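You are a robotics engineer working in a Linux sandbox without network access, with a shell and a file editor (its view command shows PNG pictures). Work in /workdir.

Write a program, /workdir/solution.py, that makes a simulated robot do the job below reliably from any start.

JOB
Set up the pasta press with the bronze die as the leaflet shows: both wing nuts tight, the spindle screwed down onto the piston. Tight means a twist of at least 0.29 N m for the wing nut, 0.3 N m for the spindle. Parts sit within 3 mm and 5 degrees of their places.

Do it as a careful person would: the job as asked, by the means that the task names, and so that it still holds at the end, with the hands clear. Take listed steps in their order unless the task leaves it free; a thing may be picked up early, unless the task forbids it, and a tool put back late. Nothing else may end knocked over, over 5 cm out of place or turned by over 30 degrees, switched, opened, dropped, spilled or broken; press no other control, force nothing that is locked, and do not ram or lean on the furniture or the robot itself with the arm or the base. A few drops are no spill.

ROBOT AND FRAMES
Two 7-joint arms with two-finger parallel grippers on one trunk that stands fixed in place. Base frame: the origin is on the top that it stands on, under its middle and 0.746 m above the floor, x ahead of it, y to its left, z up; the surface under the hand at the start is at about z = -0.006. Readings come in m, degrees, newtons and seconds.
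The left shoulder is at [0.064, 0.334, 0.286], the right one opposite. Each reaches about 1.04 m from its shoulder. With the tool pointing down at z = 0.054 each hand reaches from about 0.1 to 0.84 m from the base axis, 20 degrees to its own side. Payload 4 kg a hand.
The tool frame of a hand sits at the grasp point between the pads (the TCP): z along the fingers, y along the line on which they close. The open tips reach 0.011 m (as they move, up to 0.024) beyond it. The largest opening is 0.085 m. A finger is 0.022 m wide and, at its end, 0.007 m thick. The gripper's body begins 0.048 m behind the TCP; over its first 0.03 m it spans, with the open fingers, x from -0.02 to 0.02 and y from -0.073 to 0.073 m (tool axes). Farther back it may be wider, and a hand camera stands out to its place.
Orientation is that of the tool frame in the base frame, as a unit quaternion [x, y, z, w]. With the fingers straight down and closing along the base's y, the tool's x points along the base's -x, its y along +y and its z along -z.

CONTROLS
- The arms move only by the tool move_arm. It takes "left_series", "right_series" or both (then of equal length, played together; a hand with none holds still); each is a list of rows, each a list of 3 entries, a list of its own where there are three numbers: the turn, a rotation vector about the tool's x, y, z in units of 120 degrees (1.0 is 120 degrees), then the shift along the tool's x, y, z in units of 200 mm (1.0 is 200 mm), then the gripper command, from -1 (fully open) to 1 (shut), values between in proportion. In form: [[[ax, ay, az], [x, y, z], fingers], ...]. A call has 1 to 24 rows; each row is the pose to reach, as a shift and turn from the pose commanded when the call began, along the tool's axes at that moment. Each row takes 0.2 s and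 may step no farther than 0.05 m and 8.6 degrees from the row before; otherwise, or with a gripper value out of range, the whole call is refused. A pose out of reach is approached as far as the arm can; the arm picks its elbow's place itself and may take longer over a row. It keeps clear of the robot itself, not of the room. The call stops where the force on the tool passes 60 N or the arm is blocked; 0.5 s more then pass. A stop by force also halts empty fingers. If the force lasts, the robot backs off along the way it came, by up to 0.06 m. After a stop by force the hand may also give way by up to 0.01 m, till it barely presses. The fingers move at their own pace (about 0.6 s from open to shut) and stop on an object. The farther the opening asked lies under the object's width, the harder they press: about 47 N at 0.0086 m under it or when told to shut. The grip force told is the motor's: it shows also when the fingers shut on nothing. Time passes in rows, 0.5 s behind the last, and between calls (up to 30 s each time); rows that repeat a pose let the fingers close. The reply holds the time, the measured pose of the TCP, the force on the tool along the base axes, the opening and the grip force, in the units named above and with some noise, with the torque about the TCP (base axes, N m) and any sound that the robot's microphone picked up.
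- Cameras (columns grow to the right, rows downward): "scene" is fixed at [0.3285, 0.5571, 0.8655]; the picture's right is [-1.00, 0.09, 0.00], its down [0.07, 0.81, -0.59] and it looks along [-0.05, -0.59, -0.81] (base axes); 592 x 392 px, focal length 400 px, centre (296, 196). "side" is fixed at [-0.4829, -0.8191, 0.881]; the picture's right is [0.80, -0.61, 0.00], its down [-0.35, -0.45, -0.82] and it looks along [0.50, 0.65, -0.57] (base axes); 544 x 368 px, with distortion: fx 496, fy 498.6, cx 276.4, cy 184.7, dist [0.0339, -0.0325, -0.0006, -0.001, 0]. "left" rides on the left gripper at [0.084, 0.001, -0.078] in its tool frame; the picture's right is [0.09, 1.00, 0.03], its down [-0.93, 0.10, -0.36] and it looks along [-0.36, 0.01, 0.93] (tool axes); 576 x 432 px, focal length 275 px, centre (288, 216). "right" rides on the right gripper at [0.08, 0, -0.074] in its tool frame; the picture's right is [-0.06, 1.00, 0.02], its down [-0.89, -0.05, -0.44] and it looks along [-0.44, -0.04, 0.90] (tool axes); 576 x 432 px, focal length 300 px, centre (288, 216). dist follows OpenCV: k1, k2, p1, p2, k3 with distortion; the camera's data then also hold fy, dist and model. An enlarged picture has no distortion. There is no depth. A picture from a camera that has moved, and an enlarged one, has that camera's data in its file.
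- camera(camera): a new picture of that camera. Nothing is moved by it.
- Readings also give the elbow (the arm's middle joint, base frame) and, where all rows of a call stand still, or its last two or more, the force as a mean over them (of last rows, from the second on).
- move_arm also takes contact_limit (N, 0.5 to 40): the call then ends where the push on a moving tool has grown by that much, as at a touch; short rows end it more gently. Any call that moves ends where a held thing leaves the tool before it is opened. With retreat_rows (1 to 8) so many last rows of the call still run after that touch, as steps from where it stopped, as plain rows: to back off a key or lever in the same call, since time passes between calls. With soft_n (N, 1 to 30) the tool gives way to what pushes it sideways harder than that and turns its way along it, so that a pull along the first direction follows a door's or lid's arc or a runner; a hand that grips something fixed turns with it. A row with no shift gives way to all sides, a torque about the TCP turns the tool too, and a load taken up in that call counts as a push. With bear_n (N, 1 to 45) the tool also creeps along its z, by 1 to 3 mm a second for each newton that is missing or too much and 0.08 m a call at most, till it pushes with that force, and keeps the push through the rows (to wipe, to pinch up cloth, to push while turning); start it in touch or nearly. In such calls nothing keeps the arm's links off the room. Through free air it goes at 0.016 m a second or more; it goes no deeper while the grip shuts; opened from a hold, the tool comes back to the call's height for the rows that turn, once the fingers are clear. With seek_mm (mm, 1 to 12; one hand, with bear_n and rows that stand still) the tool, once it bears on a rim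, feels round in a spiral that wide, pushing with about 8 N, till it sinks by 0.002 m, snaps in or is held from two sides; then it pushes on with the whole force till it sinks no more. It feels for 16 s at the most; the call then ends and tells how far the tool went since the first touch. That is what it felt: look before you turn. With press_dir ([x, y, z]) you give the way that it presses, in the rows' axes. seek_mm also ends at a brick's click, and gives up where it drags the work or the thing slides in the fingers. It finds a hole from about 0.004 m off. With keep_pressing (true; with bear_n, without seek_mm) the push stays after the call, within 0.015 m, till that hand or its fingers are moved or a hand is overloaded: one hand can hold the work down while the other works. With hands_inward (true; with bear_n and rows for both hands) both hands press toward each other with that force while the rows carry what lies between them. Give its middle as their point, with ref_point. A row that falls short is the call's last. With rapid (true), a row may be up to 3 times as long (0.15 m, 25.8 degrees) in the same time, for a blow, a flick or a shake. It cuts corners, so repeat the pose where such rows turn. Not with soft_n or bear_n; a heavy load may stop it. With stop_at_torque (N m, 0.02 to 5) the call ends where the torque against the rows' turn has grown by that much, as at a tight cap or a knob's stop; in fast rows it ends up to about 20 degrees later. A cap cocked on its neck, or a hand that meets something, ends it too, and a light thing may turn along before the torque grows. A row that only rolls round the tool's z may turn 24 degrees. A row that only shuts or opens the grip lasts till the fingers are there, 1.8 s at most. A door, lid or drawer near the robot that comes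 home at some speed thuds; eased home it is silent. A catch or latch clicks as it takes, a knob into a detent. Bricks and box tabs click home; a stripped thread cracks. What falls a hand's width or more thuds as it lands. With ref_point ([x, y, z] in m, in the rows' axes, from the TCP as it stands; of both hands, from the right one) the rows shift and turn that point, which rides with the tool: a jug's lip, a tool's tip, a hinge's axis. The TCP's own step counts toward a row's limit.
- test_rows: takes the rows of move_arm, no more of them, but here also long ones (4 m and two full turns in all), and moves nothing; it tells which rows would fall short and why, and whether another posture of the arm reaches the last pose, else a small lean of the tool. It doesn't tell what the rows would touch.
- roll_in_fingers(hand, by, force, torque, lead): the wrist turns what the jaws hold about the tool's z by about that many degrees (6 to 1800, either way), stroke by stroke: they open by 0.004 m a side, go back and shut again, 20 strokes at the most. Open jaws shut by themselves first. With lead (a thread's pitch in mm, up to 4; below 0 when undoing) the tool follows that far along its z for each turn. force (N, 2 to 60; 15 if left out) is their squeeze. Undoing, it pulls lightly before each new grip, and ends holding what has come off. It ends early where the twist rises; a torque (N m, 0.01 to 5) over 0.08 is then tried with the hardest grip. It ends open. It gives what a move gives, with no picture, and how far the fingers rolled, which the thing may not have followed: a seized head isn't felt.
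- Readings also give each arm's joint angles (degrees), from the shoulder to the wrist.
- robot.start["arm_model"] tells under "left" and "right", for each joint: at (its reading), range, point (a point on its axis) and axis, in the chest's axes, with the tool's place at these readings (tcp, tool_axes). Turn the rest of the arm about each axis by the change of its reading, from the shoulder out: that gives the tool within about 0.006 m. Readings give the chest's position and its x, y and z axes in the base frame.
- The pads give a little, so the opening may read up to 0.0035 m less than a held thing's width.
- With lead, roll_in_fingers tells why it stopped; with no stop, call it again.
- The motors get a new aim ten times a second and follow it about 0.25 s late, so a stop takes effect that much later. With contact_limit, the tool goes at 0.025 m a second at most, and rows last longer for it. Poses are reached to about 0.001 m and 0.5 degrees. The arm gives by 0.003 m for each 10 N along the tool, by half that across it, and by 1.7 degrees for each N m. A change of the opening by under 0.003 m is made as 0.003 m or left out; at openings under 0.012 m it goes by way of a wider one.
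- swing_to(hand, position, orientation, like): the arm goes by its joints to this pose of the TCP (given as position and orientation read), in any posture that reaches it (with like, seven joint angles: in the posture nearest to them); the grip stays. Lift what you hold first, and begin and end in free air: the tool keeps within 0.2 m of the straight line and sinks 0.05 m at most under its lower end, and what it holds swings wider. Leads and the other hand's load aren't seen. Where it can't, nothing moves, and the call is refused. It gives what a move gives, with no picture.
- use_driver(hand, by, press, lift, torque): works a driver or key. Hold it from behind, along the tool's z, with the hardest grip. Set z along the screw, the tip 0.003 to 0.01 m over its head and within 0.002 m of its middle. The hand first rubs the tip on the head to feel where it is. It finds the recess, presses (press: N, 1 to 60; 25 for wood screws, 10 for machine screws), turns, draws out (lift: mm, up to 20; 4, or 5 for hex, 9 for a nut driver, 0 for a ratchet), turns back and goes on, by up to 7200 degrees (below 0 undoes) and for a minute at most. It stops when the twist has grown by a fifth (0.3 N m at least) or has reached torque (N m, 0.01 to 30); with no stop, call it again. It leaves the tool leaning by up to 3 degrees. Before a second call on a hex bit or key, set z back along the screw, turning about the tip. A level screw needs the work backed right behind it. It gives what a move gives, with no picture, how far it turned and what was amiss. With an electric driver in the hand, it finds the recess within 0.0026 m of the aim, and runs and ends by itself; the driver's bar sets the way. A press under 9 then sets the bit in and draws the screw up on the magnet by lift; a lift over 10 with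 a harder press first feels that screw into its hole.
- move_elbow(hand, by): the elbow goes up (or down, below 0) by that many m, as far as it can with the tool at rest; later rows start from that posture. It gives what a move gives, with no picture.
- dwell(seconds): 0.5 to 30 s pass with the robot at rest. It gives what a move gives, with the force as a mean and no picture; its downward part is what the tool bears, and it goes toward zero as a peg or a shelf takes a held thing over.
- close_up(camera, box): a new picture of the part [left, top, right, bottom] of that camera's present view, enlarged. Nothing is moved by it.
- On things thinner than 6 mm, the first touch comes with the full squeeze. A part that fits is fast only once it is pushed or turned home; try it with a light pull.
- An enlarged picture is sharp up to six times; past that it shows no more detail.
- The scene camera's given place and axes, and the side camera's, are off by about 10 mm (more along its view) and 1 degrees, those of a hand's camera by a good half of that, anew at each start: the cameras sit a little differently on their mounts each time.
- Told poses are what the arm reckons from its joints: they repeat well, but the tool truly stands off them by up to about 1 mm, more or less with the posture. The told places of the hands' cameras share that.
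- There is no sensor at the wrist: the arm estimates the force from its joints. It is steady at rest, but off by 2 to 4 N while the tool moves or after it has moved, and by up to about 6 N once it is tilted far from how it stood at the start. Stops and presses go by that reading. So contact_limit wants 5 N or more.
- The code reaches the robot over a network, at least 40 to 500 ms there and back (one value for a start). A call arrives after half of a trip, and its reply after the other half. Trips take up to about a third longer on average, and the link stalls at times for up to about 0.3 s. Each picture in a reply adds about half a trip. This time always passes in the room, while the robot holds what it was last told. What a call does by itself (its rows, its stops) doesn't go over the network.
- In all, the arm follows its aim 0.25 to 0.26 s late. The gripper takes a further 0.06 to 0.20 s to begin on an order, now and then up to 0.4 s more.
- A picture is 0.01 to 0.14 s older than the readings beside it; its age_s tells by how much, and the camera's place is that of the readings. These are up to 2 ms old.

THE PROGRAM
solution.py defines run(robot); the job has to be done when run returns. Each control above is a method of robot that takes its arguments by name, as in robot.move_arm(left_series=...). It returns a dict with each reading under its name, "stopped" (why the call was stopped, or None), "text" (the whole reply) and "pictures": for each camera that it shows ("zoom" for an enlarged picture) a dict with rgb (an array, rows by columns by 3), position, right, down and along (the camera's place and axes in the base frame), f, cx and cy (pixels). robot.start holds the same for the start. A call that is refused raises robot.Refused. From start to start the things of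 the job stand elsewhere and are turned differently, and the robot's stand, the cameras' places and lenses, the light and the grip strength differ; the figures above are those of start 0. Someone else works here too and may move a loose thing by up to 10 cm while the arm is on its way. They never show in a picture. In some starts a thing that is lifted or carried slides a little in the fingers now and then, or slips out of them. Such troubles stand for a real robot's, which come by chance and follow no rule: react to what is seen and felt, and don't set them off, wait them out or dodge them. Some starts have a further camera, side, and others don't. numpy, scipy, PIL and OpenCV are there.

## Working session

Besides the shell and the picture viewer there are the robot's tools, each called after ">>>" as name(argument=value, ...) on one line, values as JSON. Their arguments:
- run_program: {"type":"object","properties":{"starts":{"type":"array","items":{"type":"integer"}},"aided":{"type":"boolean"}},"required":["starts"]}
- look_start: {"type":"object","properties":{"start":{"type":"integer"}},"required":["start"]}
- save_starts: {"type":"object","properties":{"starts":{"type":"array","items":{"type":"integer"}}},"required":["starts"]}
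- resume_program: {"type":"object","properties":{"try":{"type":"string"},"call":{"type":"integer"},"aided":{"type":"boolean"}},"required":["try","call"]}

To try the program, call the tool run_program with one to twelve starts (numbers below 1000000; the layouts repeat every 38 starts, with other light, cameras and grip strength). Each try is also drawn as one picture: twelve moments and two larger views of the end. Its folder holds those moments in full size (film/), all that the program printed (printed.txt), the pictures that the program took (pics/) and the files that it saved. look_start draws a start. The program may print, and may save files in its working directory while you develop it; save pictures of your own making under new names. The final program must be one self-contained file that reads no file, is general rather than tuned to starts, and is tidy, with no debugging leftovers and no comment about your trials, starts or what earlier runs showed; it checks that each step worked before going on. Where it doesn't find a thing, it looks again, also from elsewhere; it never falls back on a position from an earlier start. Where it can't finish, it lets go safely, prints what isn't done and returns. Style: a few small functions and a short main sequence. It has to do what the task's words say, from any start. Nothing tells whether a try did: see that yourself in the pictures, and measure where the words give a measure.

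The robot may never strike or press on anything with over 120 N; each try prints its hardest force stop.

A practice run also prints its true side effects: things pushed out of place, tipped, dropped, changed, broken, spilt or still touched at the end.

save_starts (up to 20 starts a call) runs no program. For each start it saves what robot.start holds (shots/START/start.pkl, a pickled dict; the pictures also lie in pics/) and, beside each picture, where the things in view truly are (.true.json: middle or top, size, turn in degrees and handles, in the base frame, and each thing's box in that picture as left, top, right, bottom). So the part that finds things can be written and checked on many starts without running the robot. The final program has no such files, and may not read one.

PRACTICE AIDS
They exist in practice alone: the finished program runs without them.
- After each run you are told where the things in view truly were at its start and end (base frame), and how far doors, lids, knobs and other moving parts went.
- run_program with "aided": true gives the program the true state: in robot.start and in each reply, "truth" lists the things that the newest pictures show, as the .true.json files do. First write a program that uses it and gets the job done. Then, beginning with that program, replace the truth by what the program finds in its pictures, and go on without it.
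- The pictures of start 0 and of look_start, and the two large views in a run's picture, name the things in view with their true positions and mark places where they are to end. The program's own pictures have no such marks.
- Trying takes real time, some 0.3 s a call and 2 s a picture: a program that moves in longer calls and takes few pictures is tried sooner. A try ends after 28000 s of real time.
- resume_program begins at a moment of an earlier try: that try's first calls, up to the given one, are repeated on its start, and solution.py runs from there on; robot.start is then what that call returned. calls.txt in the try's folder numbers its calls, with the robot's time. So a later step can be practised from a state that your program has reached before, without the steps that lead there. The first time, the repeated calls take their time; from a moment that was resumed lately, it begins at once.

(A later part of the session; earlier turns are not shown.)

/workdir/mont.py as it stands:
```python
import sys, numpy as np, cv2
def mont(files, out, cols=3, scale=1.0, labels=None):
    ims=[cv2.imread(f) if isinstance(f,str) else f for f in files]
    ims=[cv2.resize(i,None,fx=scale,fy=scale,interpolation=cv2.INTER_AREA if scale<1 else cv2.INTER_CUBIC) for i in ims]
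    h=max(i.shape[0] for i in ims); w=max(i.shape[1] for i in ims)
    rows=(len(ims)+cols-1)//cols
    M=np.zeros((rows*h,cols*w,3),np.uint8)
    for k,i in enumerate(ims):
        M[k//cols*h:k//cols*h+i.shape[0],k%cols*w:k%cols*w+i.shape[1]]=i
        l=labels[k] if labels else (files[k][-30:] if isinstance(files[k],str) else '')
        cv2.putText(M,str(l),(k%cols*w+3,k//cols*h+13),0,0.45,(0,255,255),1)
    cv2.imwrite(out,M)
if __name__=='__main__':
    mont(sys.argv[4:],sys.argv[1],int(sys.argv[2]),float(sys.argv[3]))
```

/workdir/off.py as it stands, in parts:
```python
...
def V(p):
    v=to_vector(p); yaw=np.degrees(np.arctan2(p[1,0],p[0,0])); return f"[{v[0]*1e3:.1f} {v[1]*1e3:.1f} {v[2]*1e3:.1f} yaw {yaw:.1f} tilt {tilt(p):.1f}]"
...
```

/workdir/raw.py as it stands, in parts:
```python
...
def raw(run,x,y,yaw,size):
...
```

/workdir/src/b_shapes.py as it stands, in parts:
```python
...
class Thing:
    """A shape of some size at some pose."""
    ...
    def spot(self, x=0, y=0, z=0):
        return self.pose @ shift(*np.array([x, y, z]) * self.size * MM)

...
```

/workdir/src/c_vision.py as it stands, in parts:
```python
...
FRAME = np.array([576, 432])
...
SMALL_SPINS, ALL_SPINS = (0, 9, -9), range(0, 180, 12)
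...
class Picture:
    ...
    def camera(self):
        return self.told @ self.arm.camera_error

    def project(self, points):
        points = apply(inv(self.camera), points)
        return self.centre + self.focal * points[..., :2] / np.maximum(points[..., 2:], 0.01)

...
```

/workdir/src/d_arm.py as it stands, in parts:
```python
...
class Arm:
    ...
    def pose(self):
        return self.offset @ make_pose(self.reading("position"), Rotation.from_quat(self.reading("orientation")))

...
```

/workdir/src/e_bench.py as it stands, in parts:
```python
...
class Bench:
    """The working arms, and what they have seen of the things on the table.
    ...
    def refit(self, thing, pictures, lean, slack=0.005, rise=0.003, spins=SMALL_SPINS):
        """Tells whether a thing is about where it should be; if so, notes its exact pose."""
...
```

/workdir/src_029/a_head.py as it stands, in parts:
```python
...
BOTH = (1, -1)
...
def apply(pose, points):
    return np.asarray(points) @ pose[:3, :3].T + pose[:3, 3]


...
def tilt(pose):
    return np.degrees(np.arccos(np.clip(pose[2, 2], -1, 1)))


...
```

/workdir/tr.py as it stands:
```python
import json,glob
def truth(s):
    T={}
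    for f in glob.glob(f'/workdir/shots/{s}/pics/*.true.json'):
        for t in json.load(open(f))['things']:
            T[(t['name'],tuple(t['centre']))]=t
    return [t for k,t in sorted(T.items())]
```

>>> run_program(starts=[185,186,187,188,189,190,191,192])

```text
start 185: the program ran to its end; ended at 1672 s after 933 calls; force stops 0; side effects: none; picture: runs/076_start185/film.png
truly, at the start (base frame, m): bronze die middle [0.548, -0.238, 0.0], turned 22.0 degrees; loaded barrel middle [0.321, 0.098, 0.031], turned -93.0 degrees; piston middle [0.219, 0.178, 0.011], turned -12.0 degrees; yoke middle [0.414, -0.211, 0.008], turned -48.0 degrees; wing nut middle [0.819, -0.09, 0.038], turned -70.0 degrees; wing nut middle [0.855, -0.149, 0.038], turned -36.0 degrees; spindle middle [0.451, 0.074, 0.004], turned 178.0 degrees; leaflet middle [0.575, 0.278, 0.132], turned -4.0 degrees; steel ribbon die middle [0.324, 0.026, 0.0], turned -4.0 degrees
truly, at the end (base frame, m): bronze die middle [0.509, -0.047, 0.051], turned 52.0 degrees; loaded barrel middle [0.509, -0.047, 0.087], turned -123.0 degrees; piston middle [0.51, -0.047, 0.119], turned -57.0 degrees; yoke middle [0.509, -0.047, 0.14], turned -4.0 degrees; wing nut middle [0.565, -0.051, 0.149], turned 147.0 degrees; wing nut middle [0.453, -0.043, 0.149], turned -98.0 degrees; spindle middle [0.509, -0.047, 0.183], turned -141.0 degrees; leaflet middle [0.575, 0.278, 0.132], turned -4.0 degrees; steel ribbon die middle [0.324, 0.026, 0.0], turned -4.0 degrees
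Trouble: the right arm stopped: stopped in row 5 (right hand): the held thing left the tool; the commanded pose is now the measured one
Trouble: the right arm stopped: stopped in row 4 (right hand): the held thing left the tool; the commanded pose is now the measured one
Trouble: the right arm stopped: stopped in row 16 (right hand): the held thing left the tool; the commanded pose is now the measured one
The press is set up.

start 186: the program ran to its end; ended at 2048 s after 1227 calls; force stops 0; side effects: none; picture: runs/076_start186/film.png
truly, at the start (base frame, m): bronze die middle [0.177, 0.147, 0.005], turned -97.0 degrees; loaded barrel middle [0.443, 0.082, 0.035], turned -94.0 degrees; piston middle [0.22, -0.071, 0.016], turned 108.0 degrees; yoke middle [0.756, -0.169, 0.013], turned -86.0 degrees; wing nut middle [0.757, 0.021, 0.043], turned -60.0 degrees; wing nut middle [0.834, 0.006, 0.043], turned -131.0 degrees; spindle middle [0.588, 0.025, 0.013], turned -18.0 degrees; steel ribbon die middle [0.286, 0.039, 0.005], turned -7.0 degrees; leaflet middle [0.626, 0.227, 0.14], turned -10.0 degrees
truly, at the end (base frame, m): 
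Trouble: the right arm stopped: stopped in row 10 (right hand): the held thing left the tool; the commanded pose is now the measured one
Trouble: the right arm stopped: stopped in row 9 (right hand): the held thing left the tool; the commanded pose is now the measured one
Trouble: the barrel is no longer where it was
Trouble: the right arm stopped: stopped in row 4 (right hand): the held thing left the tool; the commanded pose is now the measured one
Trouble: the right arm stopped: stopped in row 16 (right hand): the held thing left the tool; the commanded pose is now the measured one
The press is set up.

start 187: the program ran to its end; ended at 2038 s after 1061 calls; force stops 0; side effects: none; picture: runs/076_start187/film.png
truly, at the start (base frame, m): bronze die middle [0.148, -0.242, -0.003], turned 155.0 degrees; loaded barrel middle [0.341, 0.006, 0.025], turned 79.0 degrees; piston middle [0.162, 0.173, 0.007], turned -93.0 degrees; yoke middle [0.347, -0.146, 0.004], turned -141.0 degrees; wing nut middle [0.227, -0.377, 0.032], turned 57.0 degrees; wing nut middle [0.202, -0.428, 0.032], turned -173.0 degrees; spindle middle [0.122, -0.047, 0.0], turned 50.0 degrees; flour bag middle [0.548, -0.638, 0.095]; flour bag middle [0.601, -0.499, 0.095]; leaflet middle [0.54, -0.096, 0.129], turned -95.0 degrees; parts block middle [0.208, -0.36, 0.01], turned -78.0 degrees; steel ribbon die middle [0.321, 0.113, -0.003], turned -52.0 degrees
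truly, at the end (base frame, m): bronze die middle [0.229, -0.059, 0.044], turned -176.0 degrees; loaded barrel middle [0.229, -0.058, 0.077], turned 64.0 degrees; piston middle [0.229, -0.058, 0.107], turned -18.0 degrees; yoke middle [0.23, -0.058, 0.127], turned -94.0 degrees; wing nut middle [0.233, -0.007, 0.134], turned 136.0 degrees; wing nut middle [0.226, -0.111, 0.134], turned -119.0 degrees; spindle middle [0.23, -0.058, 0.166], turned -132.0 degrees; flour bag middle [0.548, -0.638, 0.095]; flour bag middle [0.601, -0.499, 0.095]; parts block middle [0.208, -0.36, 0.01], turned -78.0 degrees
Trouble: the bronze die is no longer where it was
The press is set up.

start 188: the program ran to its end; ended at 2101 s after 985 calls; force stops 0; side effects: none; picture: runs/076_start188/film.png
truly, at the start (base frame, m): bronze die middle [0.174, 0.115, 0.001], turned 109.0 degrees; loaded barrel middle [0.318, 0.333, 0.032], turned 103.0 degrees; piston middle [0.458, -0.018, 0.012], turned 14.0 degrees; yoke middle [0.384, 0.12, 0.009], turned 144.0 degrees; wing nut middle [0.244, -0.23, 0.039], turned -132.0 degrees; wing nut middle [0.205, -0.283, 0.039], turned -121.0 degrees; spindle middle [0.436, -0.239, 0.005], turned 107.0 degrees; leaflet middle [0.631, 0.069, 0.137], turned -91.0 degrees; steel ribbon die middle [0.4, 0.247, 0.001], turned -95.0 degrees; parts block middle [0.232, -0.217, 0.015], turned -95.0 degrees; flour bag middle [0.63, -0.379, 0.095]
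truly, at the end (base frame, m): bronze die middle [0.29, 0.041, 0.052], turned 94.0 degrees; loaded barrel middle [0.29, 0.041, 0.088], turned 58.0 degrees; piston middle [0.29, 0.041, 0.12], turned 29.0 degrees; yoke middle [0.29, 0.041, 0.141], turned 88.0 degrees; wing nut middle [0.289, -0.016, 0.15], turned -178.0 degrees; wing nut middle [0.291, 0.097, 0.15], turned -97.0 degrees; spindle middle [0.29, 0.041, 0.184], turned -54.0 degrees; flour bag middle [0.63, -0.379, 0.095]; parts block middle [0.232, -0.217, 0.015], turned -95.0 degrees; flour bag middle [0.68, -0.55, 0.095]
The press is set up.

start 189: the program ran to its end; ended at 1724 s after 991 calls; force stops 0; side effects: none; picture: runs/076_start189/film.png
truly, at the start (base frame, m): bronze die middle [0.153, 0.152, 0.006], turned 153.0 degrees; loaded barrel middle [0.342, 0.354, 0.037], turned 133.0 degrees; piston middle [0.495, 0.349, 0.017], turned -34.0 degrees; yoke middle [0.386, 0.023, 0.014], turned 83.0 degrees; wing nut middle [0.304, -0.216, 0.044], turned -32.0 degrees; wing nut middle [0.323, -0.262, 0.044], turned -36.0 degrees; spindle middle [0.465, 0.044, 0.01], turned 102.0 degrees; steel ribbon die middle [0.385, 0.254, 0.006], turned -102.0 degrees; parts block middle [0.323, -0.198, 0.02], turned -68.0 degrees; leaflet middle [0.645, -0.028, 0.134], turned -95.0 degrees
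truly, at the end (base frame, m): loaded barrel middle [0.312, 0.009, 0.092], turned 83.0 degrees; piston middle [0.312, 0.008, 0.124], turned -93.0 degrees; yoke middle [0.312, 0.009, 0.145], turned 84.0 degrees; wing nut middle [0.317, 0.065, 0.153], turned -159.0 degrees; wing nut middle [0.305, -0.046, 0.153], turned 147.0 degrees; spindle middle [0.312, 0.009, 0.188], turned 48.0 degrees; flour bag middle [0.603, -0.59, 0.102], turned -50.0 degrees; flour bag middle [0.652, -0.433, 0.102], turned -116.0 degrees; steel ribbon die middle [0.385, 0.254, 0.006], turned -102.0 degrees; parts block middle [0.323, -0.198, 0.02], turned -68.0 degrees
Trouble: the right arm stopped: stopped in row 2 (right hand): the held thing left the tool; the commanded pose is now the measured one
Trouble: the barrel is no longer where it was
The press is set up.

start 190: the program ran to its end; ended at 2041 s after 1196 calls; force stops 0; side effects: none; picture: runs/076_start190/film.png
truly, at the start (base frame, m): bronze die middle [0.089, 0.075, 0.001], turned 174.0 degrees; loaded barrel middle [0.406, 0.305, 0.03], turned 147.0 degrees; piston middle [0.391, 0.14, 0.011], turned 81.0 degrees; yoke middle [0.38, -0.106, 0.008], turned -52.0 degrees; wing nut middle [0.248, -0.236, 0.037], turned -178.0 degrees; wing nut middle [0.243, -0.284, 0.037], turned 12.0 degrees; spindle middle [0.17, -0.331, 0.004], turned 64.0 degrees; leaflet middle [0.588, 0.045, 0.12], turned -100.0 degrees; steel ribbon die middle [0.377, 0.222, 0.001], turned -55.0 degrees; parts block middle [0.245, -0.209, 0.014], turned -75.0 degrees
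truly, at the end (base frame, m): loaded barrel middle [0.254, 0.061, 0.084], turned -25.0 degrees; piston middle [0.254, 0.06, 0.114], turned 62.0 degrees; yoke middle [0.254, 0.061, 0.134], turned 84.0 degrees; wing nut middle [0.259, 0.114, 0.142], turned -39.0 degrees; wing nut middle [0.248, 0.008, 0.142], turned 57.0 degrees; spindle middle [0.254, 0.061, 0.175], turned -68.0 degrees; flour bag middle [0.552, -0.428, 0.093]; flour bag middle [0.565, -0.576, 0.093]; parts block middle [0.245, -0.209, 0.014], turned -75.0 degrees
Trouble: the bronze die is no longer where it was
Trouble: the left arm stopped: stopped in row 7 (left hand): the held thing left the tool; the commanded pose is now the measured one
Trouble: the left arm stopped: stopped in row 5 (left hand): the held thing left the tool; the commanded pose is now the measured one
Trouble: the left arm stopped: stopped in row 7 (left hand): the held thing left the tool; the commanded pose is now the measured one
Trouble: the right arm stopped: stopped in row 4 (right hand): the held thing left the tool; the commanded pose is now the measured one
The press is set up.

start 191: the program ran to its end; ended at 1532 s after 855 calls; force stops 0; side effects: none; picture: runs/076_start191/film.png
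truly, at the start (base frame, m): bronze die middle [0.419, -0.081, 0.006], turned 151.0 degrees; loaded barrel middle [0.399, 0.246, 0.037], turned -69.0 degrees; piston middle [0.156, -0.075, 0.017], turned -129.0 degrees; yoke middle [0.047, -0.136, 0.014], turned 173.0 degrees; wing nut middle [0.269, -0.396, 0.045], turned 45.0 degrees; wing nut middle [0.267, -0.447, 0.045], turned -50.0 degrees; spindle middle [0.383, -0.299, 0.044], turned -92.0 degrees; leaflet middle [0.601, -0.046, 0.136], turned -101.0 degrees; flour bag middle [0.583, -0.535, 0.104], turned -62.0 degrees; steel ribbon die middle [0.338, 0.076, 0.006], turned -89.0 degrees; flour bag middle [0.58, -0.698, 0.104], turned -133.0 degrees; parts block middle [0.276, -0.362, 0.02], turned -94.0 degrees
truly, at the end (base frame, m): bronze die middle [0.278, -0.071, 0.058], turned 151.0 degrees; loaded barrel middle [0.278, -0.071, 0.095], turned -114.0 degrees; piston middle [0.279, -0.071, 0.127], turned -115.0 degrees; yoke middle [0.279, -0.071, 0.149], turned 84.0 degrees; wing nut middle [0.284, -0.014, 0.157], turned -7.0 degrees; wing nut middle [0.272, -0.128, 0.157], turned -78.0 degrees; spindle middle [0.279, -0.071, 0.192], turned -180.0 degrees; flour bag middle [0.583, -0.535, 0.104], turned -62.0 degrees; flour bag middle [0.58, -0.698, 0.104], turned -133.0 degrees; parts block middle [0.276, -0.362, 0.02], turned -94.0 degrees
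The press is set up.

start 192: the program ran to its end; ended at 1954 s after 966 calls; force stops 0; side effects: none; picture: runs/076_start192/film.png
truly, at the start (base frame, m): bronze die middle [0.264, 0.282, -0.002], turned -136.0 degrees; loaded barrel middle [0.061, 0.205, 0.029], turned -78.0 degrees; piston middle [0.387, 0.115, 0.009], turned -56.0 degrees; yoke middle [0.319, -0.349, 0.006], turned -121.0 degrees; wing nut middle [0.43, -0.288, 0.036], turned 149.0 degrees; wing nut middle [0.431, -0.353, 0.036], turned 48.0 degrees; spindle middle [0.291, -0.145, 0.002], turned -90.0 degrees; leaflet middle [0.564, 0.093, 0.119], turned -82.0 degrees; steel ribbon die middle [0.359, 0.246, -0.002], turned -126.0 degrees; parts block middle [0.434, -0.263, 0.012], turned -83.0 degrees
truly, at the end (base frame, m): bronze die middle [0.298, 0.015, 0.049], turned -169.0 degrees; loaded barrel middle [0.298, 0.015, 0.085], turned 11.0 degrees; piston middle [0.298, 0.015, 0.117], turned -87.0 degrees; yoke middle [0.298, 0.016, 0.138], turned 94.0 degrees; wing nut middle [0.294, 0.071, 0.147], turned 30.0 degrees; wing nut middle [0.301, -0.041, 0.146], turned -47.0 degrees; spindle middle [0.298, 0.015, 0.181], turned 6.0 degrees; parts block middle [0.434, -0.263, 0.012], turned -83.0 degrees; steel ribbon die middle [0.359, 0.246, -0.002], turned -126.0 degrees
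Trouble: the right arm stopped: stopped in row 4 (right hand): the held thing left the tool; the commanded pose is now the measured one
Trouble: the bronze die is no longer where it was
The press is set up.
```

```bash
cd /workdir && ls runs/076_start186 runs/076_start186/film && ls runs/076_start186/pics | tail -8 && tail -12 runs/076_start186/calls.txt | cut -c1-260
```

```text
runs/076_start186:
calls.txt
film
film.png
pics
printed.txt
solution.py

runs/076_start186/film:
00_0s.png
01_71s.png
02_131s.png
03_206s.png
04_331s.png
05_508s.png
06_702s.png
07_965s.png
08_1187s.png
09_1468s.png
10_1720s.png
11_2048s.png
973_zoom.json
973_zoom.png
978_zoom.json
978_zoom.png
994_zoom.json
994_zoom.png
999_zoom.json
999_zoom.png
1216 2025.5 s move_arm
1217 2027.3 s move_arm
1218 2027.4 s close_up
1219 2027.5 s test_rows
1220 2027.8 s test_rows
1221 2033.2 s move_arm
1222 2034.2 s move_arm
1223 2034.2 s close_up
1224 2039.1 s test_rows
1225 2044.5 s move_arm
1226 2046.3 s move_arm
1227 2048.1 s swing_to
```

View /workdir/runs/076_start186/film.png

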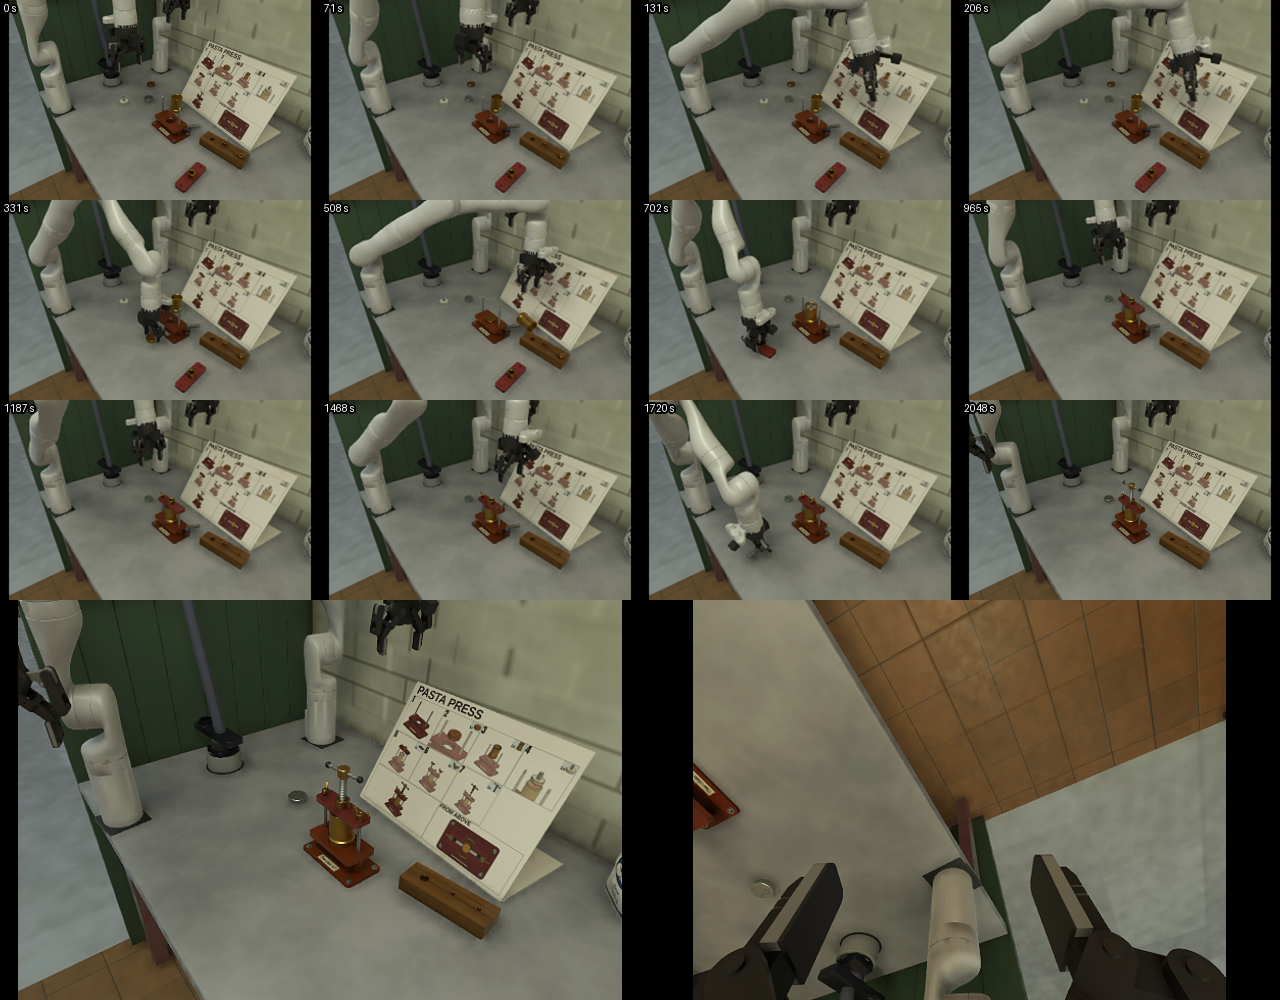

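```bash
cd /workdir && python3 mont.py v/a.png 2 1.0 runs/076_start186/pics/1218_zoom.png runs/076_start186/pics/1223_zoom.png; cat raw.py; cat runs/076_start186/pics/1218_zoom.json | cut -c1-500; cmp solution.py runs/076_start186/solution.py && echo same
```

```text
"""pictures of a clean run: raw(run, stand guess) -> bench, pic(n)"""
from off import *
import off,json,os
def raw(run,x,y,yaw,size):
    P=f'runs/{run}/pics/'; F={int(f.split('_')[0]):f[:-4] for f in os.listdir(P) if f.endswith('png') and f[:4]!='000_'}
    start=pickle.load(open(f"shots/{run.split('start')[1]}/start.pkl",'rb')); b=Bench(types.SimpleNamespace(start=start))
    def pic(n,side='right',w=.085):
        d=json.load(open(P+F[n]+'.json')); d['rgb']=cv2.imread(P+F[n]+'.png')[...,::-1]; a=b.arms[side=='right']; p=told_pose(d)@inv(a.mount)
        a.reply={side+'_position':p[:3,3],side+'_orientation':Rotation.from_matrix(p[:3,:3]).as_quat(),side+'_gripper_width':w}; return Picture(d,a)
    Z=iter(sorted(n for n in F if 'zoom' in F[n])); b.view=lambda arms,*a:pic(next(Z),arms[0].side)
    b.stand=Thing('stand',shift(x,y,-.006)@turn('z',yaw),size); b.fixed=[b.stand]
    if size: b.calibrate()
    return b,pic
_fit=fit
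def loud(thing,pictures,*a,**k):
    p0=thing.pose; q=_fit(thing,pictures,*a,**k); print(f"   fit {thing.name} n{len(pictures)} q={q:.2f} {V(thing.pose)} roll {rolled(thing):.0f}"); return q
same[ WARN:0@0.009] global loadsave.cpp:275 findDecoder imread_('runs/076_start186/pics/1218_zoom.png'): can't open/read file: check file path/integrity
[ WARN:0@0.010] global loadsave.cpp:275 findDecoder imread_('runs/076_start186/pics/1223_zoom.png'): can't open/read file: check file path/integrity
Traceback (most recent call last):
  File "/workdir/mont.py", line 14, in <module>
    mont(sys.argv[4:],sys.argv[1],int(sys.argv[2]),float(sys.argv[3]))
    ~~~~^^^^^^^^^^^^^^^^^^^^^^^^^^^^^^^^^^^^^^^^^^^^^^^^^^^^^^^^^^^^^^
  File "/workdir/mont.py", line 4, in mont
    ims=[cv2.resize(i,None,fx=scale,fy=scale,interpolation=cv2.INTER_AREA if scale<1 else cv2.INTER_CUBIC) for i in ims]
         ~~~~~~~~~~^^^^^^^^^^^^^^^^^^^^^^^^^^^^^^^^^^^^^^^^^^^^^^^^^^^^^^^^^^^^^^^^^^^^^^^^^^^^^^^^^^^^^^^
cv2.error: OpenCV(4.12.0) /io/opencv/modules/imgproc/src/resize.cpp:4208: error: (-215:Assertion failed) !ssize.empty() in function 'resize'

cat: runs/076_start186/pics/1218_zoom.json: No such file or directory
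```

View /workdir/v/a.png

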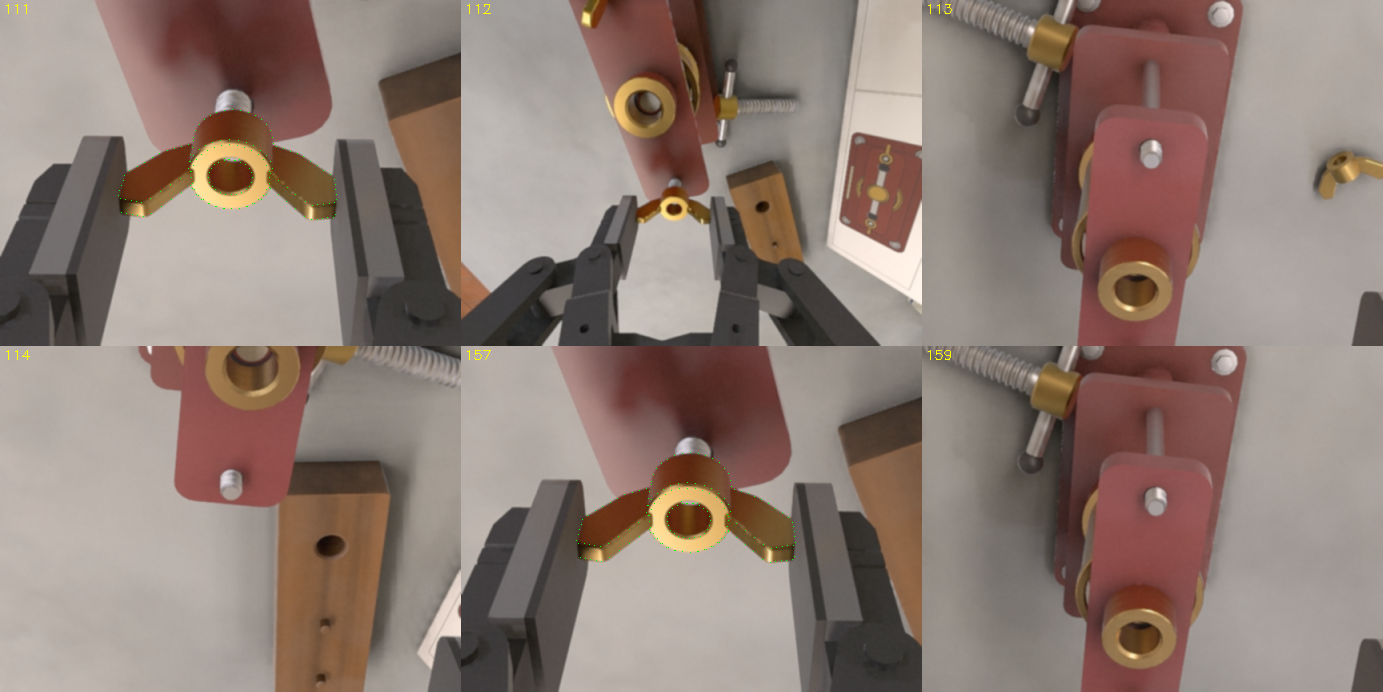

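```bash
cd /workdir && ls runs/076_start186/pics | grep png | sort -n | tail -32 | tr '\n' ' '; echo; grep -c . runs/076_start186/calls.txt; grep "close_up\|camera" runs/076_start186/calls.txt | tail -32 | awk '{printf "%s(%s) ",$1,$2}'
```

```text
1095_zoom.png 1099_zoom.png 1104_zoom.png 1108_zoom.png 1118_zoom.png 1122_zoom.png 1123_zoom.png 1124_zoom.png 1125_zoom.png 1126_zoom.png 1127_zoom.png 1138_zoom.png 1140_zoom.png 1144_zoom.png 1147_zoom.png 1149_zoom.png 1158_zoom.png 1160_zoom.png 1164_zoom.png 1169_zoom.png 1171_zoom.png 1172_right.png 1185_zoom.png 1190_zoom.png 1195_zoom.png 1200_zoom.png 1235_zoom.png 1240_zoom.png 1257_zoom.png 1262_zoom.png 1282_zoom.png 1287_zoom.png 
1227
1035(1707.5) 1039(1716.8) 1043(1720.6) 1047(1724.1) 1057(1740.4) 1061(1745.2) 1062(1750.0) 1063(1751.6) 1064(1753.2) 1065(1754.4) 1066(1755.8) 1077(1763.8) 1079(1766.8) 1083(1773.7) 1086(1779.7) 1088(1781.6) 1097(1795.8) 1099(1797.9) 1103(1803.9) 1107(1812.8) 1109(1814.7) 1110(1815.6) 1123(1839.0) 1128(1845.8) 1133(1855.2) 1138(1862.1) 1172(1938.5) 1177(1945.4) 1194(1981.2) 1199(1988.1) 1218(2027.4) 1223(2034.2) 
```

```bash
cd /workdir && python3 mont.py v/e186.png 2 1.0 runs/076_start186/pics/1282_zoom.png runs/076_start186/pics/1287_zoom.png && ls -la v/e186.png; ls shots | tr '\n' ' '
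```

```text
-rw-r--r-- 1 agent agent 608330 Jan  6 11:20 v/e186.png
0 1 10 109 11 110 12 13 14 147 148 15 16 17 18 19 2 20 21 22 23 24 25 26 27 28 29 3 30 31 32 33 34 35 36 37 38 39 4 40 41 42 43 44 45 46 47 48 49 5 50 51 52 53 54 55 56 57 59 6 7 71 72 8 9 97 
```

>>> save_starts(starts=[186])

```text
shots/186: start.pkl, pics/000_scene.true.json, pics/000_right.true.json, pics/000_left.true.json, pics/000_side.true.json
```

View /workdir/v/e186.png

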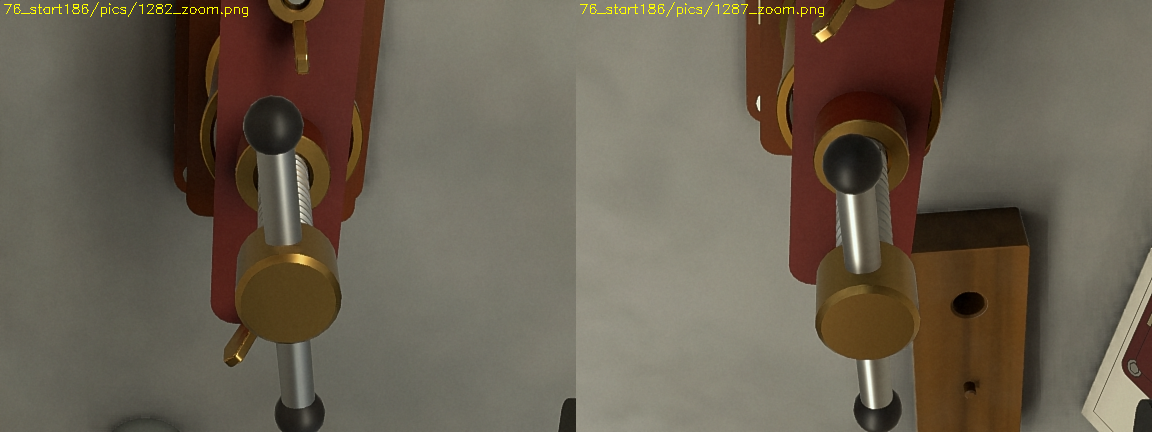

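```bash
cd /workdir && sed -n 1,40p off.py; grep -m3 "fit#.* stand" runs/075_start72/printed.txt | cut -c1-160; grep "fit#.* stand" runs/075_start72/printed.txt | tail -1 | cut -c1-160
```

```text
"""offline helpers: load a run's log.pkl as Pictures"""
import glob, pickle, types, time, sys
exec(''.join(open(p).read() for p in sorted(glob.glob('/workdir/src/[a-w]_*.py'))))
from tr import truth
from mont import mont
np.set_printoptions(suppress=True,precision=4,linewidth=200)
def V(p):
    v=to_vector(p); yaw=np.degrees(np.arctan2(p[1,0],p[0,0])); return f"[{v[0]*1e3:.1f} {v[1]*1e3:.1f} {v[2]*1e3:.1f} yaw {yaw:.1f} tilt {tilt(p):.1f}]"
def load(run,only=None):
    global D
    D=pickle.load(open(f'/workdir/runs/{run}/log.pkl','rb'))
    robot=types.SimpleNamespace(start=D['start'])
    arms={s:Arm(robot,s) for s in('left','right')}; P=[]
    for i,d in enumerate(D['pics']):
        if only is not None and i not in only: P.append(None); continue
        a=arms[d['side']]; a.reply=d['reply']; d['rgb']=cv2.imdecode(d['jpg'],1); a.camera_error=d['err']
        P.append(Picture(d,a))
    load.fits=D.get('fits'); load.robot=robot; load.D=D
    return arms,P
def draw(pic,things,k=1,others=(),col=(0,255,0)):
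    im=cv2.resize((255*np.clip(pic.image[...,::-1]/255.,0,1)**.7).astype(np.uint8),None,fx=k,fy=k,interpolation=cv2.INTER_CUBIC if k>=1 else cv2.INTER_AREA)
    for t in things:
        for u,v in (pic.project(t.edges(pic.camera[:3,3],[pic.hand,*others] if t.name!='hand' else [])[:,0])+.5)*k:
            if 0<=u<im.shape[1] and 0<=v<im.shape[0]: im[int(v),int(u)]=col
    return im
def show(run,ks,cols=3,k=.8):
    arms,P=load(run); ims=[]; L=[]
    for i in ks:
        f=load.fits[i]; ims.append(draw(P[f['pics'][-1]],[Thing(*f['out'])],k,[Thing(*o) for o in f['others']])); L.append(f"#{i} {f['q']:.2f}")
    mont(ims,'v/a.png',cols,1,L)
if __name__=='__main__':
    show(sys.argv[1],[int(x) for x in sys.argv[2:]],*((2,1.2) if len(sys.argv)<5 else (3,.8) if len(sys.argv)<12 else (4,.6)))
   fit#0 stand p[0] q=0.71 [531.8 -48.2 -6.0 yaw 174.5 tilt 0.0] moved [ 1.8 -0.2  0. ] s=0.971
   fit#1 stand p[2, 3, 4, 5, 6, 7, 8, 9] q=0.81 [529.4 -44.5 -1.9 yaw 174.4 tilt 0.0] moved [-2.4  3.7  4.1] s=0.967
   fit#2 stand p[2, 3, 4, 5, 6, 7, 8, 9] q=0.81 [529.4 -44.5 -1.9 yaw 174.4 tilt 0.0] moved [-0.  0. -0.] s=0.968
   fit#1051 stand p[148] q=0.81 [529.3 -44.4 -1.9 yaw 174.4 tilt 0.0] moved [-0.1  0.1  0. ] s=0.968
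```

```bash
cd /workdir && export OMP_NUM_THREADS=1 && cat > t_end.py <<'E'
"""measure the end state of a clean one-arm run from its own pictures"""
from raw import *
import raw as R
run='076_start186'
_c=Bench.calibrate
def cal(self):
    both=self.arms; view=self.view
    class A(list):
        def __iter__(s): return iter([both[1]])
    self.arms=A(both); _c(self); self.arms=both
Bench.calibrate=cal
b,pic=raw(run,.53,-.046,174.4,1.0); print('stand',V(b.stand.pose),b.stand.size)
Z=sorted(int(f.split('_')[0]) for f in os.listdir(f'runs/{run}/pics') if f.endswith('zoom.png'))
P=[pic(n) for n in Z[-2:]]
def rep(t,q): print(t.name,round(q,2),'in stand mm',apply(inv(b.stand.frame),t.pose[:3,3]).round(1),'tilt',round(tilt(t.pose),1))
mk=lambda n,*p:Thing(n,b.stand.spot(*p),b.stand.size)
b.built=[mk('barrel',0,0,56),mk('yoke',0,0,132),mk('spindle',0,0,144)]
rep(b.built[2],b.refit(b.built[2],P,1,spins=ALL_SPINS)); rep(b.built[1],b.refit(b.built[1],P,1))
# last picture pairs centred on each nut
for s in BOTH:
    at=b.stand.spot(56*s,0,155)[:3,3]
    N=[n for n in Z[-70:] if norm((p:=pic(n)).project(at)-FRAME/2)<25 and abs(norm(p.camera[:3,3]-at)-.25)<.015]
    t=mk('wing nut',56*s,0,144); b.built=b.built[:2]
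    print(N[-2:],end=' '); rep(t,b.refit(t,[pic(n) for n in N[-2:]],1,spins=ALL_SPINS))
E
python3 t_end.py
python3 - <<'E'
import numpy as np
# die z at start, then end middles: barrel, piston, yoke, nut, nut, spindle
T={185:(0.0,[[.509,-.047,.087],[.51,-.047,.119],[.509,-.047,.14],[.565,-.051,.149],[.453,-.043,.149],[.509,-.047,.183]]),
187:(-.003,[[.229,-.058,.077],[.229,-.058,.107],[.23,-.058,.127],[.233,-.007,.134],[.226,-.111,.134],[.23,-.058,.166]]),
188:(.001,[[.29,.041,.088],[.29,.041,.12],[.29,.041,.141],[.289,-.016,.15],[.291,.097,.15],[.29,.041,.184]]),
189:(.006,[[.312,.009,.092],[.312,.008,.124],[.312,.009,.145],[.317,.065,.153],[.305,-.046,.153],[.312,.009,.188]]),
190:(.001,[[.254,.061,.084],[.254,.06,.114],[.254,.061,.134],[.259,.114,.142],[.248,.008,.142],[.254,.061,.175]]),
191:(.006,[[.278,-.071,.095],[.279,-.071,.127],[.279,-.071,.149],[.284,-.014,.157],[.272,-.128,.157],[.279,-.071,.192]]),
192:(-.002,[[.298,.015,.085],[.298,.015,.117],[.298,.016,.138],[.294,.071,.147],[.301,-.041,.146],[.298,.015,.181]])}
N=np.array([94,126,147,155.5,155.5,189])-7
for k,(z0,P) in T.items():
    P=np.array(P)*1e3; h=P[:,2]-z0*1e3; s=h[2]/N[2]
    print(k,'size %.3f'%s,'height off mm',(h-s*N).round(1),'radial off',(np.linalg.norm(P[:,:2]-P[2,:2],axis=1)-s*np.array([0,0,0,56,56,0])).round(1))
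E
```

```text
stand [529.4 -45.4 -1.6 yaw 174.5 tilt 0.0] 0.9681669111015737
spindle 0.88 in stand mm [ -0.5  -0.6 144.9] tilt 0.0
yoke 0.83 in stand mm [ -0.4  -0.5 132.6] tilt 0.5
[1067, 1072] wing nut 0.82 in stand mm [ 55.8  -0.2 144.6] tilt 0.3
[1030, 1035] wing nut 0.86 in stand mm [-56.2  -0.2 143.9] tilt 0.4
185 size 1.000 height off mm [0.  0.  0.  0.5 0.5 1. ] radial off [0.  1.  0.  0.1 0.1 0. ]
187 size 0.929 height off mm [-0.8 -0.5  0.  -0.9 -0.9  0. ] radial off [ 1.   1.   0.  -0.9  1.2  0. ]
188 size 1.000 height off mm [0.  0.  0.  0.5 0.5 1. ] radial off [0. 0. 0. 1. 0. 0.]
189 size 0.993 height off mm [-0.4 -0.2  0.  -0.4 -0.4  1.3] radial off [ 0.   1.   0.   0.6 -0.2  0. ]
190 size 0.950 height off mm [ 0.4 -0.   0.  -0.1 -0.1  1.1] radial off [0.  1.  0.  0.  0.1 0. ]
191 size 1.021 height off mm [ 0.1 -0.5  0.  -0.7 -0.7  0.1] radial off [1.  0.  0.  0.  0.2 0. ]
192 size 1.000 height off mm [ 0.   0.   0.   0.5 -0.5  1. ] radial off [ 1.   1.   0.  -0.9  1.1  1. ]
```

```bash
cd /workdir && cmp solution.py runs/076_start185/solution.py && echo unchanged && ls -d runs/*start19[3-6] 2>&1 | head -2
```

```text
unchanged
ls: cannot access 'runs/*start19[3-6]': No such file or directory
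```

>>> run_program(starts=[193,194,195,196])

```text
start 193: the program ran to its end; ended at 1877 s after 1192 calls; force stops 0; side effects: none; picture: runs/078_start193/film.png
truly, at the start (base frame, m): bronze die middle [0.214, 0.377, 0.0], turned 8.0 degrees; loaded barrel middle [0.344, 0.187, 0.029], turned 168.0 degrees; piston middle [0.43, 0.34, 0.01], turned 29.0 degrees; yoke middle [0.058, -0.134, 0.007], turned 164.0 degrees; wing nut middle [0.34, -0.152, 0.036], turned 151.0 degrees; wing nut middle [0.329, -0.232, 0.036], turned -33.0 degrees; spindle middle [0.315, 0.096, 0.004], turned -134.0 degrees; leaflet middle [0.561, -0.024, 0.133], turned -93.0 degrees; parts block middle [0.343, -0.16, 0.013], turned -92.0 degrees; steel ribbon die middle [0.333, 0.303, 0.0], turned -130.0 degrees
truly, at the end (base frame, m): bronze die middle [0.229, 0.072, 0.048], turned -25.0 degrees; loaded barrel middle [0.229, 0.072, 0.082], turned 138.0 degrees; piston middle [0.43, 0.34, 0.01], turned 29.0 degrees; yoke middle [0.058, -0.134, 0.007], turned 164.0 degrees; wing nut middle [0.34, -0.152, 0.036], turned 151.0 degrees; wing nut middle [0.329, -0.232, 0.036], turned -33.0 degrees; spindle middle [0.315, 0.096, 0.004], turned -134.0 degrees; flour bag middle [0.584, -0.351, 0.098]; flour bag middle [0.551, -0.526, 0.098]; parts block middle [0.343, -0.16, 0.013], turned -92.0 degrees
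Trouble: the bronze die is no longer where it was
Trouble: the piston is no longer where it was
Trouble: the piston was not found
Trouble: the piston was not found
Trouble: the piston was not found
Trouble: the piston was not found
Trouble: the piston was not found
Trouble: the piston was not found
Trouble: the piston was not found
Not done: push in the piston; put on the yoke; start the first wing nut; run down the first wing nut; start the second wing nut; tighten the second wing nut; tighten the first wing nut; start the spindle; tighten the spindle

start 194: the program ran to its end; ended at 1694 s after 910 calls; force stops 0; side effects: none; picture: runs/078_start194/film.png
truly, at the start (base frame, m): bronze die middle [0.395, 0.077, 0.004], turned -78.0 degrees; loaded barrel middle [0.28, 0.335, 0.035], turned -153.0 degrees; piston middle [0.073, 0.199, 0.015], turned -35.0 degrees; yoke middle [0.09, -0.14, 0.012], turned 88.0 degrees; wing nut middle [0.383, -0.196, 0.043], turned 125.0 degrees; wing nut middle [0.385, -0.257, 0.043], turned -23.0 degrees; spindle middle [0.334, -0.081, 0.042], turned -64.0 degrees; parts block middle [0.38, -0.186, 0.018], turned -72.0 degrees; leaflet middle [0.593, 0.011, 0.123], turned -88.0 degrees; flour bag middle [0.613, -0.322, 0.088]; steel ribbon die middle [0.394, 0.267, 0.004], turned -120.0 degrees; flour bag middle [0.613, -0.461, 0.088]
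truly, at the end (base frame, m): bronze die middle [0.281, 0.099, 0.055], turned -93.0 degrees; loaded barrel middle [0.281, 0.099, 0.092], turned -170.0 degrees; piston middle [0.281, 0.099, 0.124], turned -5.0 degrees; yoke middle [0.281, 0.099, 0.145], turned 87.0 degrees; wing nut middle [0.284, 0.155, 0.154], turned -137.0 degrees; wing nut middle [0.278, 0.043, 0.153], turned -19.0 degrees; spindle middle [0.281, 0.099, 0.188], turned -137.0 degrees; flour bag middle [0.613, -0.322, 0.088]; flour bag middle [0.613, -0.461, 0.088]; parts block middle [0.38, -0.186, 0.018], turned -72.0 degrees
Trouble: the left arm stopped: stopped in row 15 (left hand): the held thing left the tool; the commanded pose is now the measured one
The press is set up.

start 195: the program ran to its end; ended at 1484 s after 804 calls; force stops 0; side effects: press yoke was dropped, not set down; picture: runs/078_start195/film.png
truly, at the start (base frame, m): bronze die middle [0.196, 0.18, 0.007], turned -25.0 degrees; loaded barrel middle [0.53, 0.296, 0.037], turned -63.0 degrees; piston middle [0.377, 0.342, 0.018], turned -166.0 degrees; yoke middle [0.449, 0.013, 0.015], turned 38.0 degrees; wing nut middle [0.406, -0.206, 0.045], turned 176.0 degrees; wing nut middle [0.407, -0.262, 0.045], turned -146.0 degrees; spindle middle [0.206, -0.241, 0.011], turned -175.0 degrees; steel ribbon die middle [0.408, 0.258, 0.007], turned -43.0 degrees; parts block middle [0.426, -0.192, 0.021], turned -91.0 degrees; leaflet middle [0.655, -0.052, 0.125], turned -94.0 degrees
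truly, at the end (base frame, m): bronze die middle [0.33, 0.049, 0.057], turned 20.0 degrees; loaded barrel middle [0.33, 0.048, 0.092], turned -48.0 degrees; piston middle [0.33, 0.048, 0.124], turned 149.0 degrees; yoke middle [0.28, 0.082, 0.023], turned 67.0 degrees; wing nut middle [0.406, -0.206, 0.045], turned 176.0 degrees; wing nut middle [0.407, -0.262, 0.045], turned -146.0 degrees; spindle middle [0.206, -0.241, 0.011], turned -175.0 degrees; parts block middle [0.426, -0.192, 0.021], turned -91.0 degrees
Trouble: the right arm stopped: stopped in row 15 (right hand): the held thing left the tool; the commanded pose is now the measured one
Trouble: the left arm stopped: stopped in row 4 (left hand): the held thing left the tool; the commanded pose is now the measured one
Trouble: the yoke is not seated
Trouble: the yoke is no longer where it was
Trouble: the yoke is no longer where it was
Trouble: the yoke cannot be gripped
Trouble: the yoke is no longer where it was
Trouble: the yoke cannot be gripped
Trouble: the yoke is no longer where it was
Trouble: the yoke cannot be gripped
Not done: put on the yoke; start the first wing nut; run down the first wing nut; start the second wing nut; tighten the second wing nut; tighten the first wing nut; start the spindle; tighten the spindle

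start 196: the program ran to its end; ended at 2004 s after 1041 calls; force stops 0; side effects: none; picture: runs/078_start196/film.png
truly, at the start (base frame, m): bronze die middle [0.107, 0.144, 0.007], turned -86.0 degrees; loaded barrel middle [0.382, 0.041, 0.039], turned -177.0 degrees; piston middle [0.261, 0.357, 0.018], turned 72.0 degrees; yoke middle [0.159, -0.281, 0.015], turned 111.0 degrees; wing nut middle [0.359, -0.166, 0.046], turned 123.0 degrees; wing nut middle [0.349, -0.213, 0.046], turned 65.0 degrees; spindle middle [0.292, -0.22, 0.046], turned 89.0 degrees; parts block middle [0.373, -0.163, 0.021], turned -94.0 degrees; leaflet middle [0.549, 0.167, 0.126], turned -92.0 degrees; flour bag middle [0.61, -0.335, 0.101]; steel ribbon die middle [0.301, 0.208, 0.007], turned -108.0 degrees
truly, at the end (base frame, m): bronze die middle [0.238, 0.076, 0.059], turned -116.0 degrees; loaded barrel middle [0.238, 0.075, 0.096], turned 168.0 degrees; piston middle [0.238, 0.075, 0.128], turned 118.0 degrees; yoke middle [0.238, 0.076, 0.15], turned 93.0 degrees; wing nut middle [0.24, 0.019, 0.158], turned 164.0 degrees; wing nut middle [0.235, 0.133, 0.158], turned 151.0 degrees; spindle middle [0.238, 0.076, 0.193], turned -134.0 degrees; flour bag middle [0.61, -0.335, 0.101]; flour bag middle [0.622, -0.493, 0.101]; parts block middle [0.373, -0.163, 0.021], turned -94.0 degrees
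Trouble: the right arm stopped: stopped in row 5 (right hand): the held thing left the tool; the commanded pose is now the measured one
The press is set up.
```

```bash
cd /workdir; ls -d runs/07[6-9]*
```

```text
runs/076_start185
runs/076_start186
runs/076_start187
runs/076_start188
runs/076_start189
runs/076_start190
runs/076_start191
runs/076_start192
runs/078_start193
runs/078_start194
runs/078_start195
runs/078_start196
```

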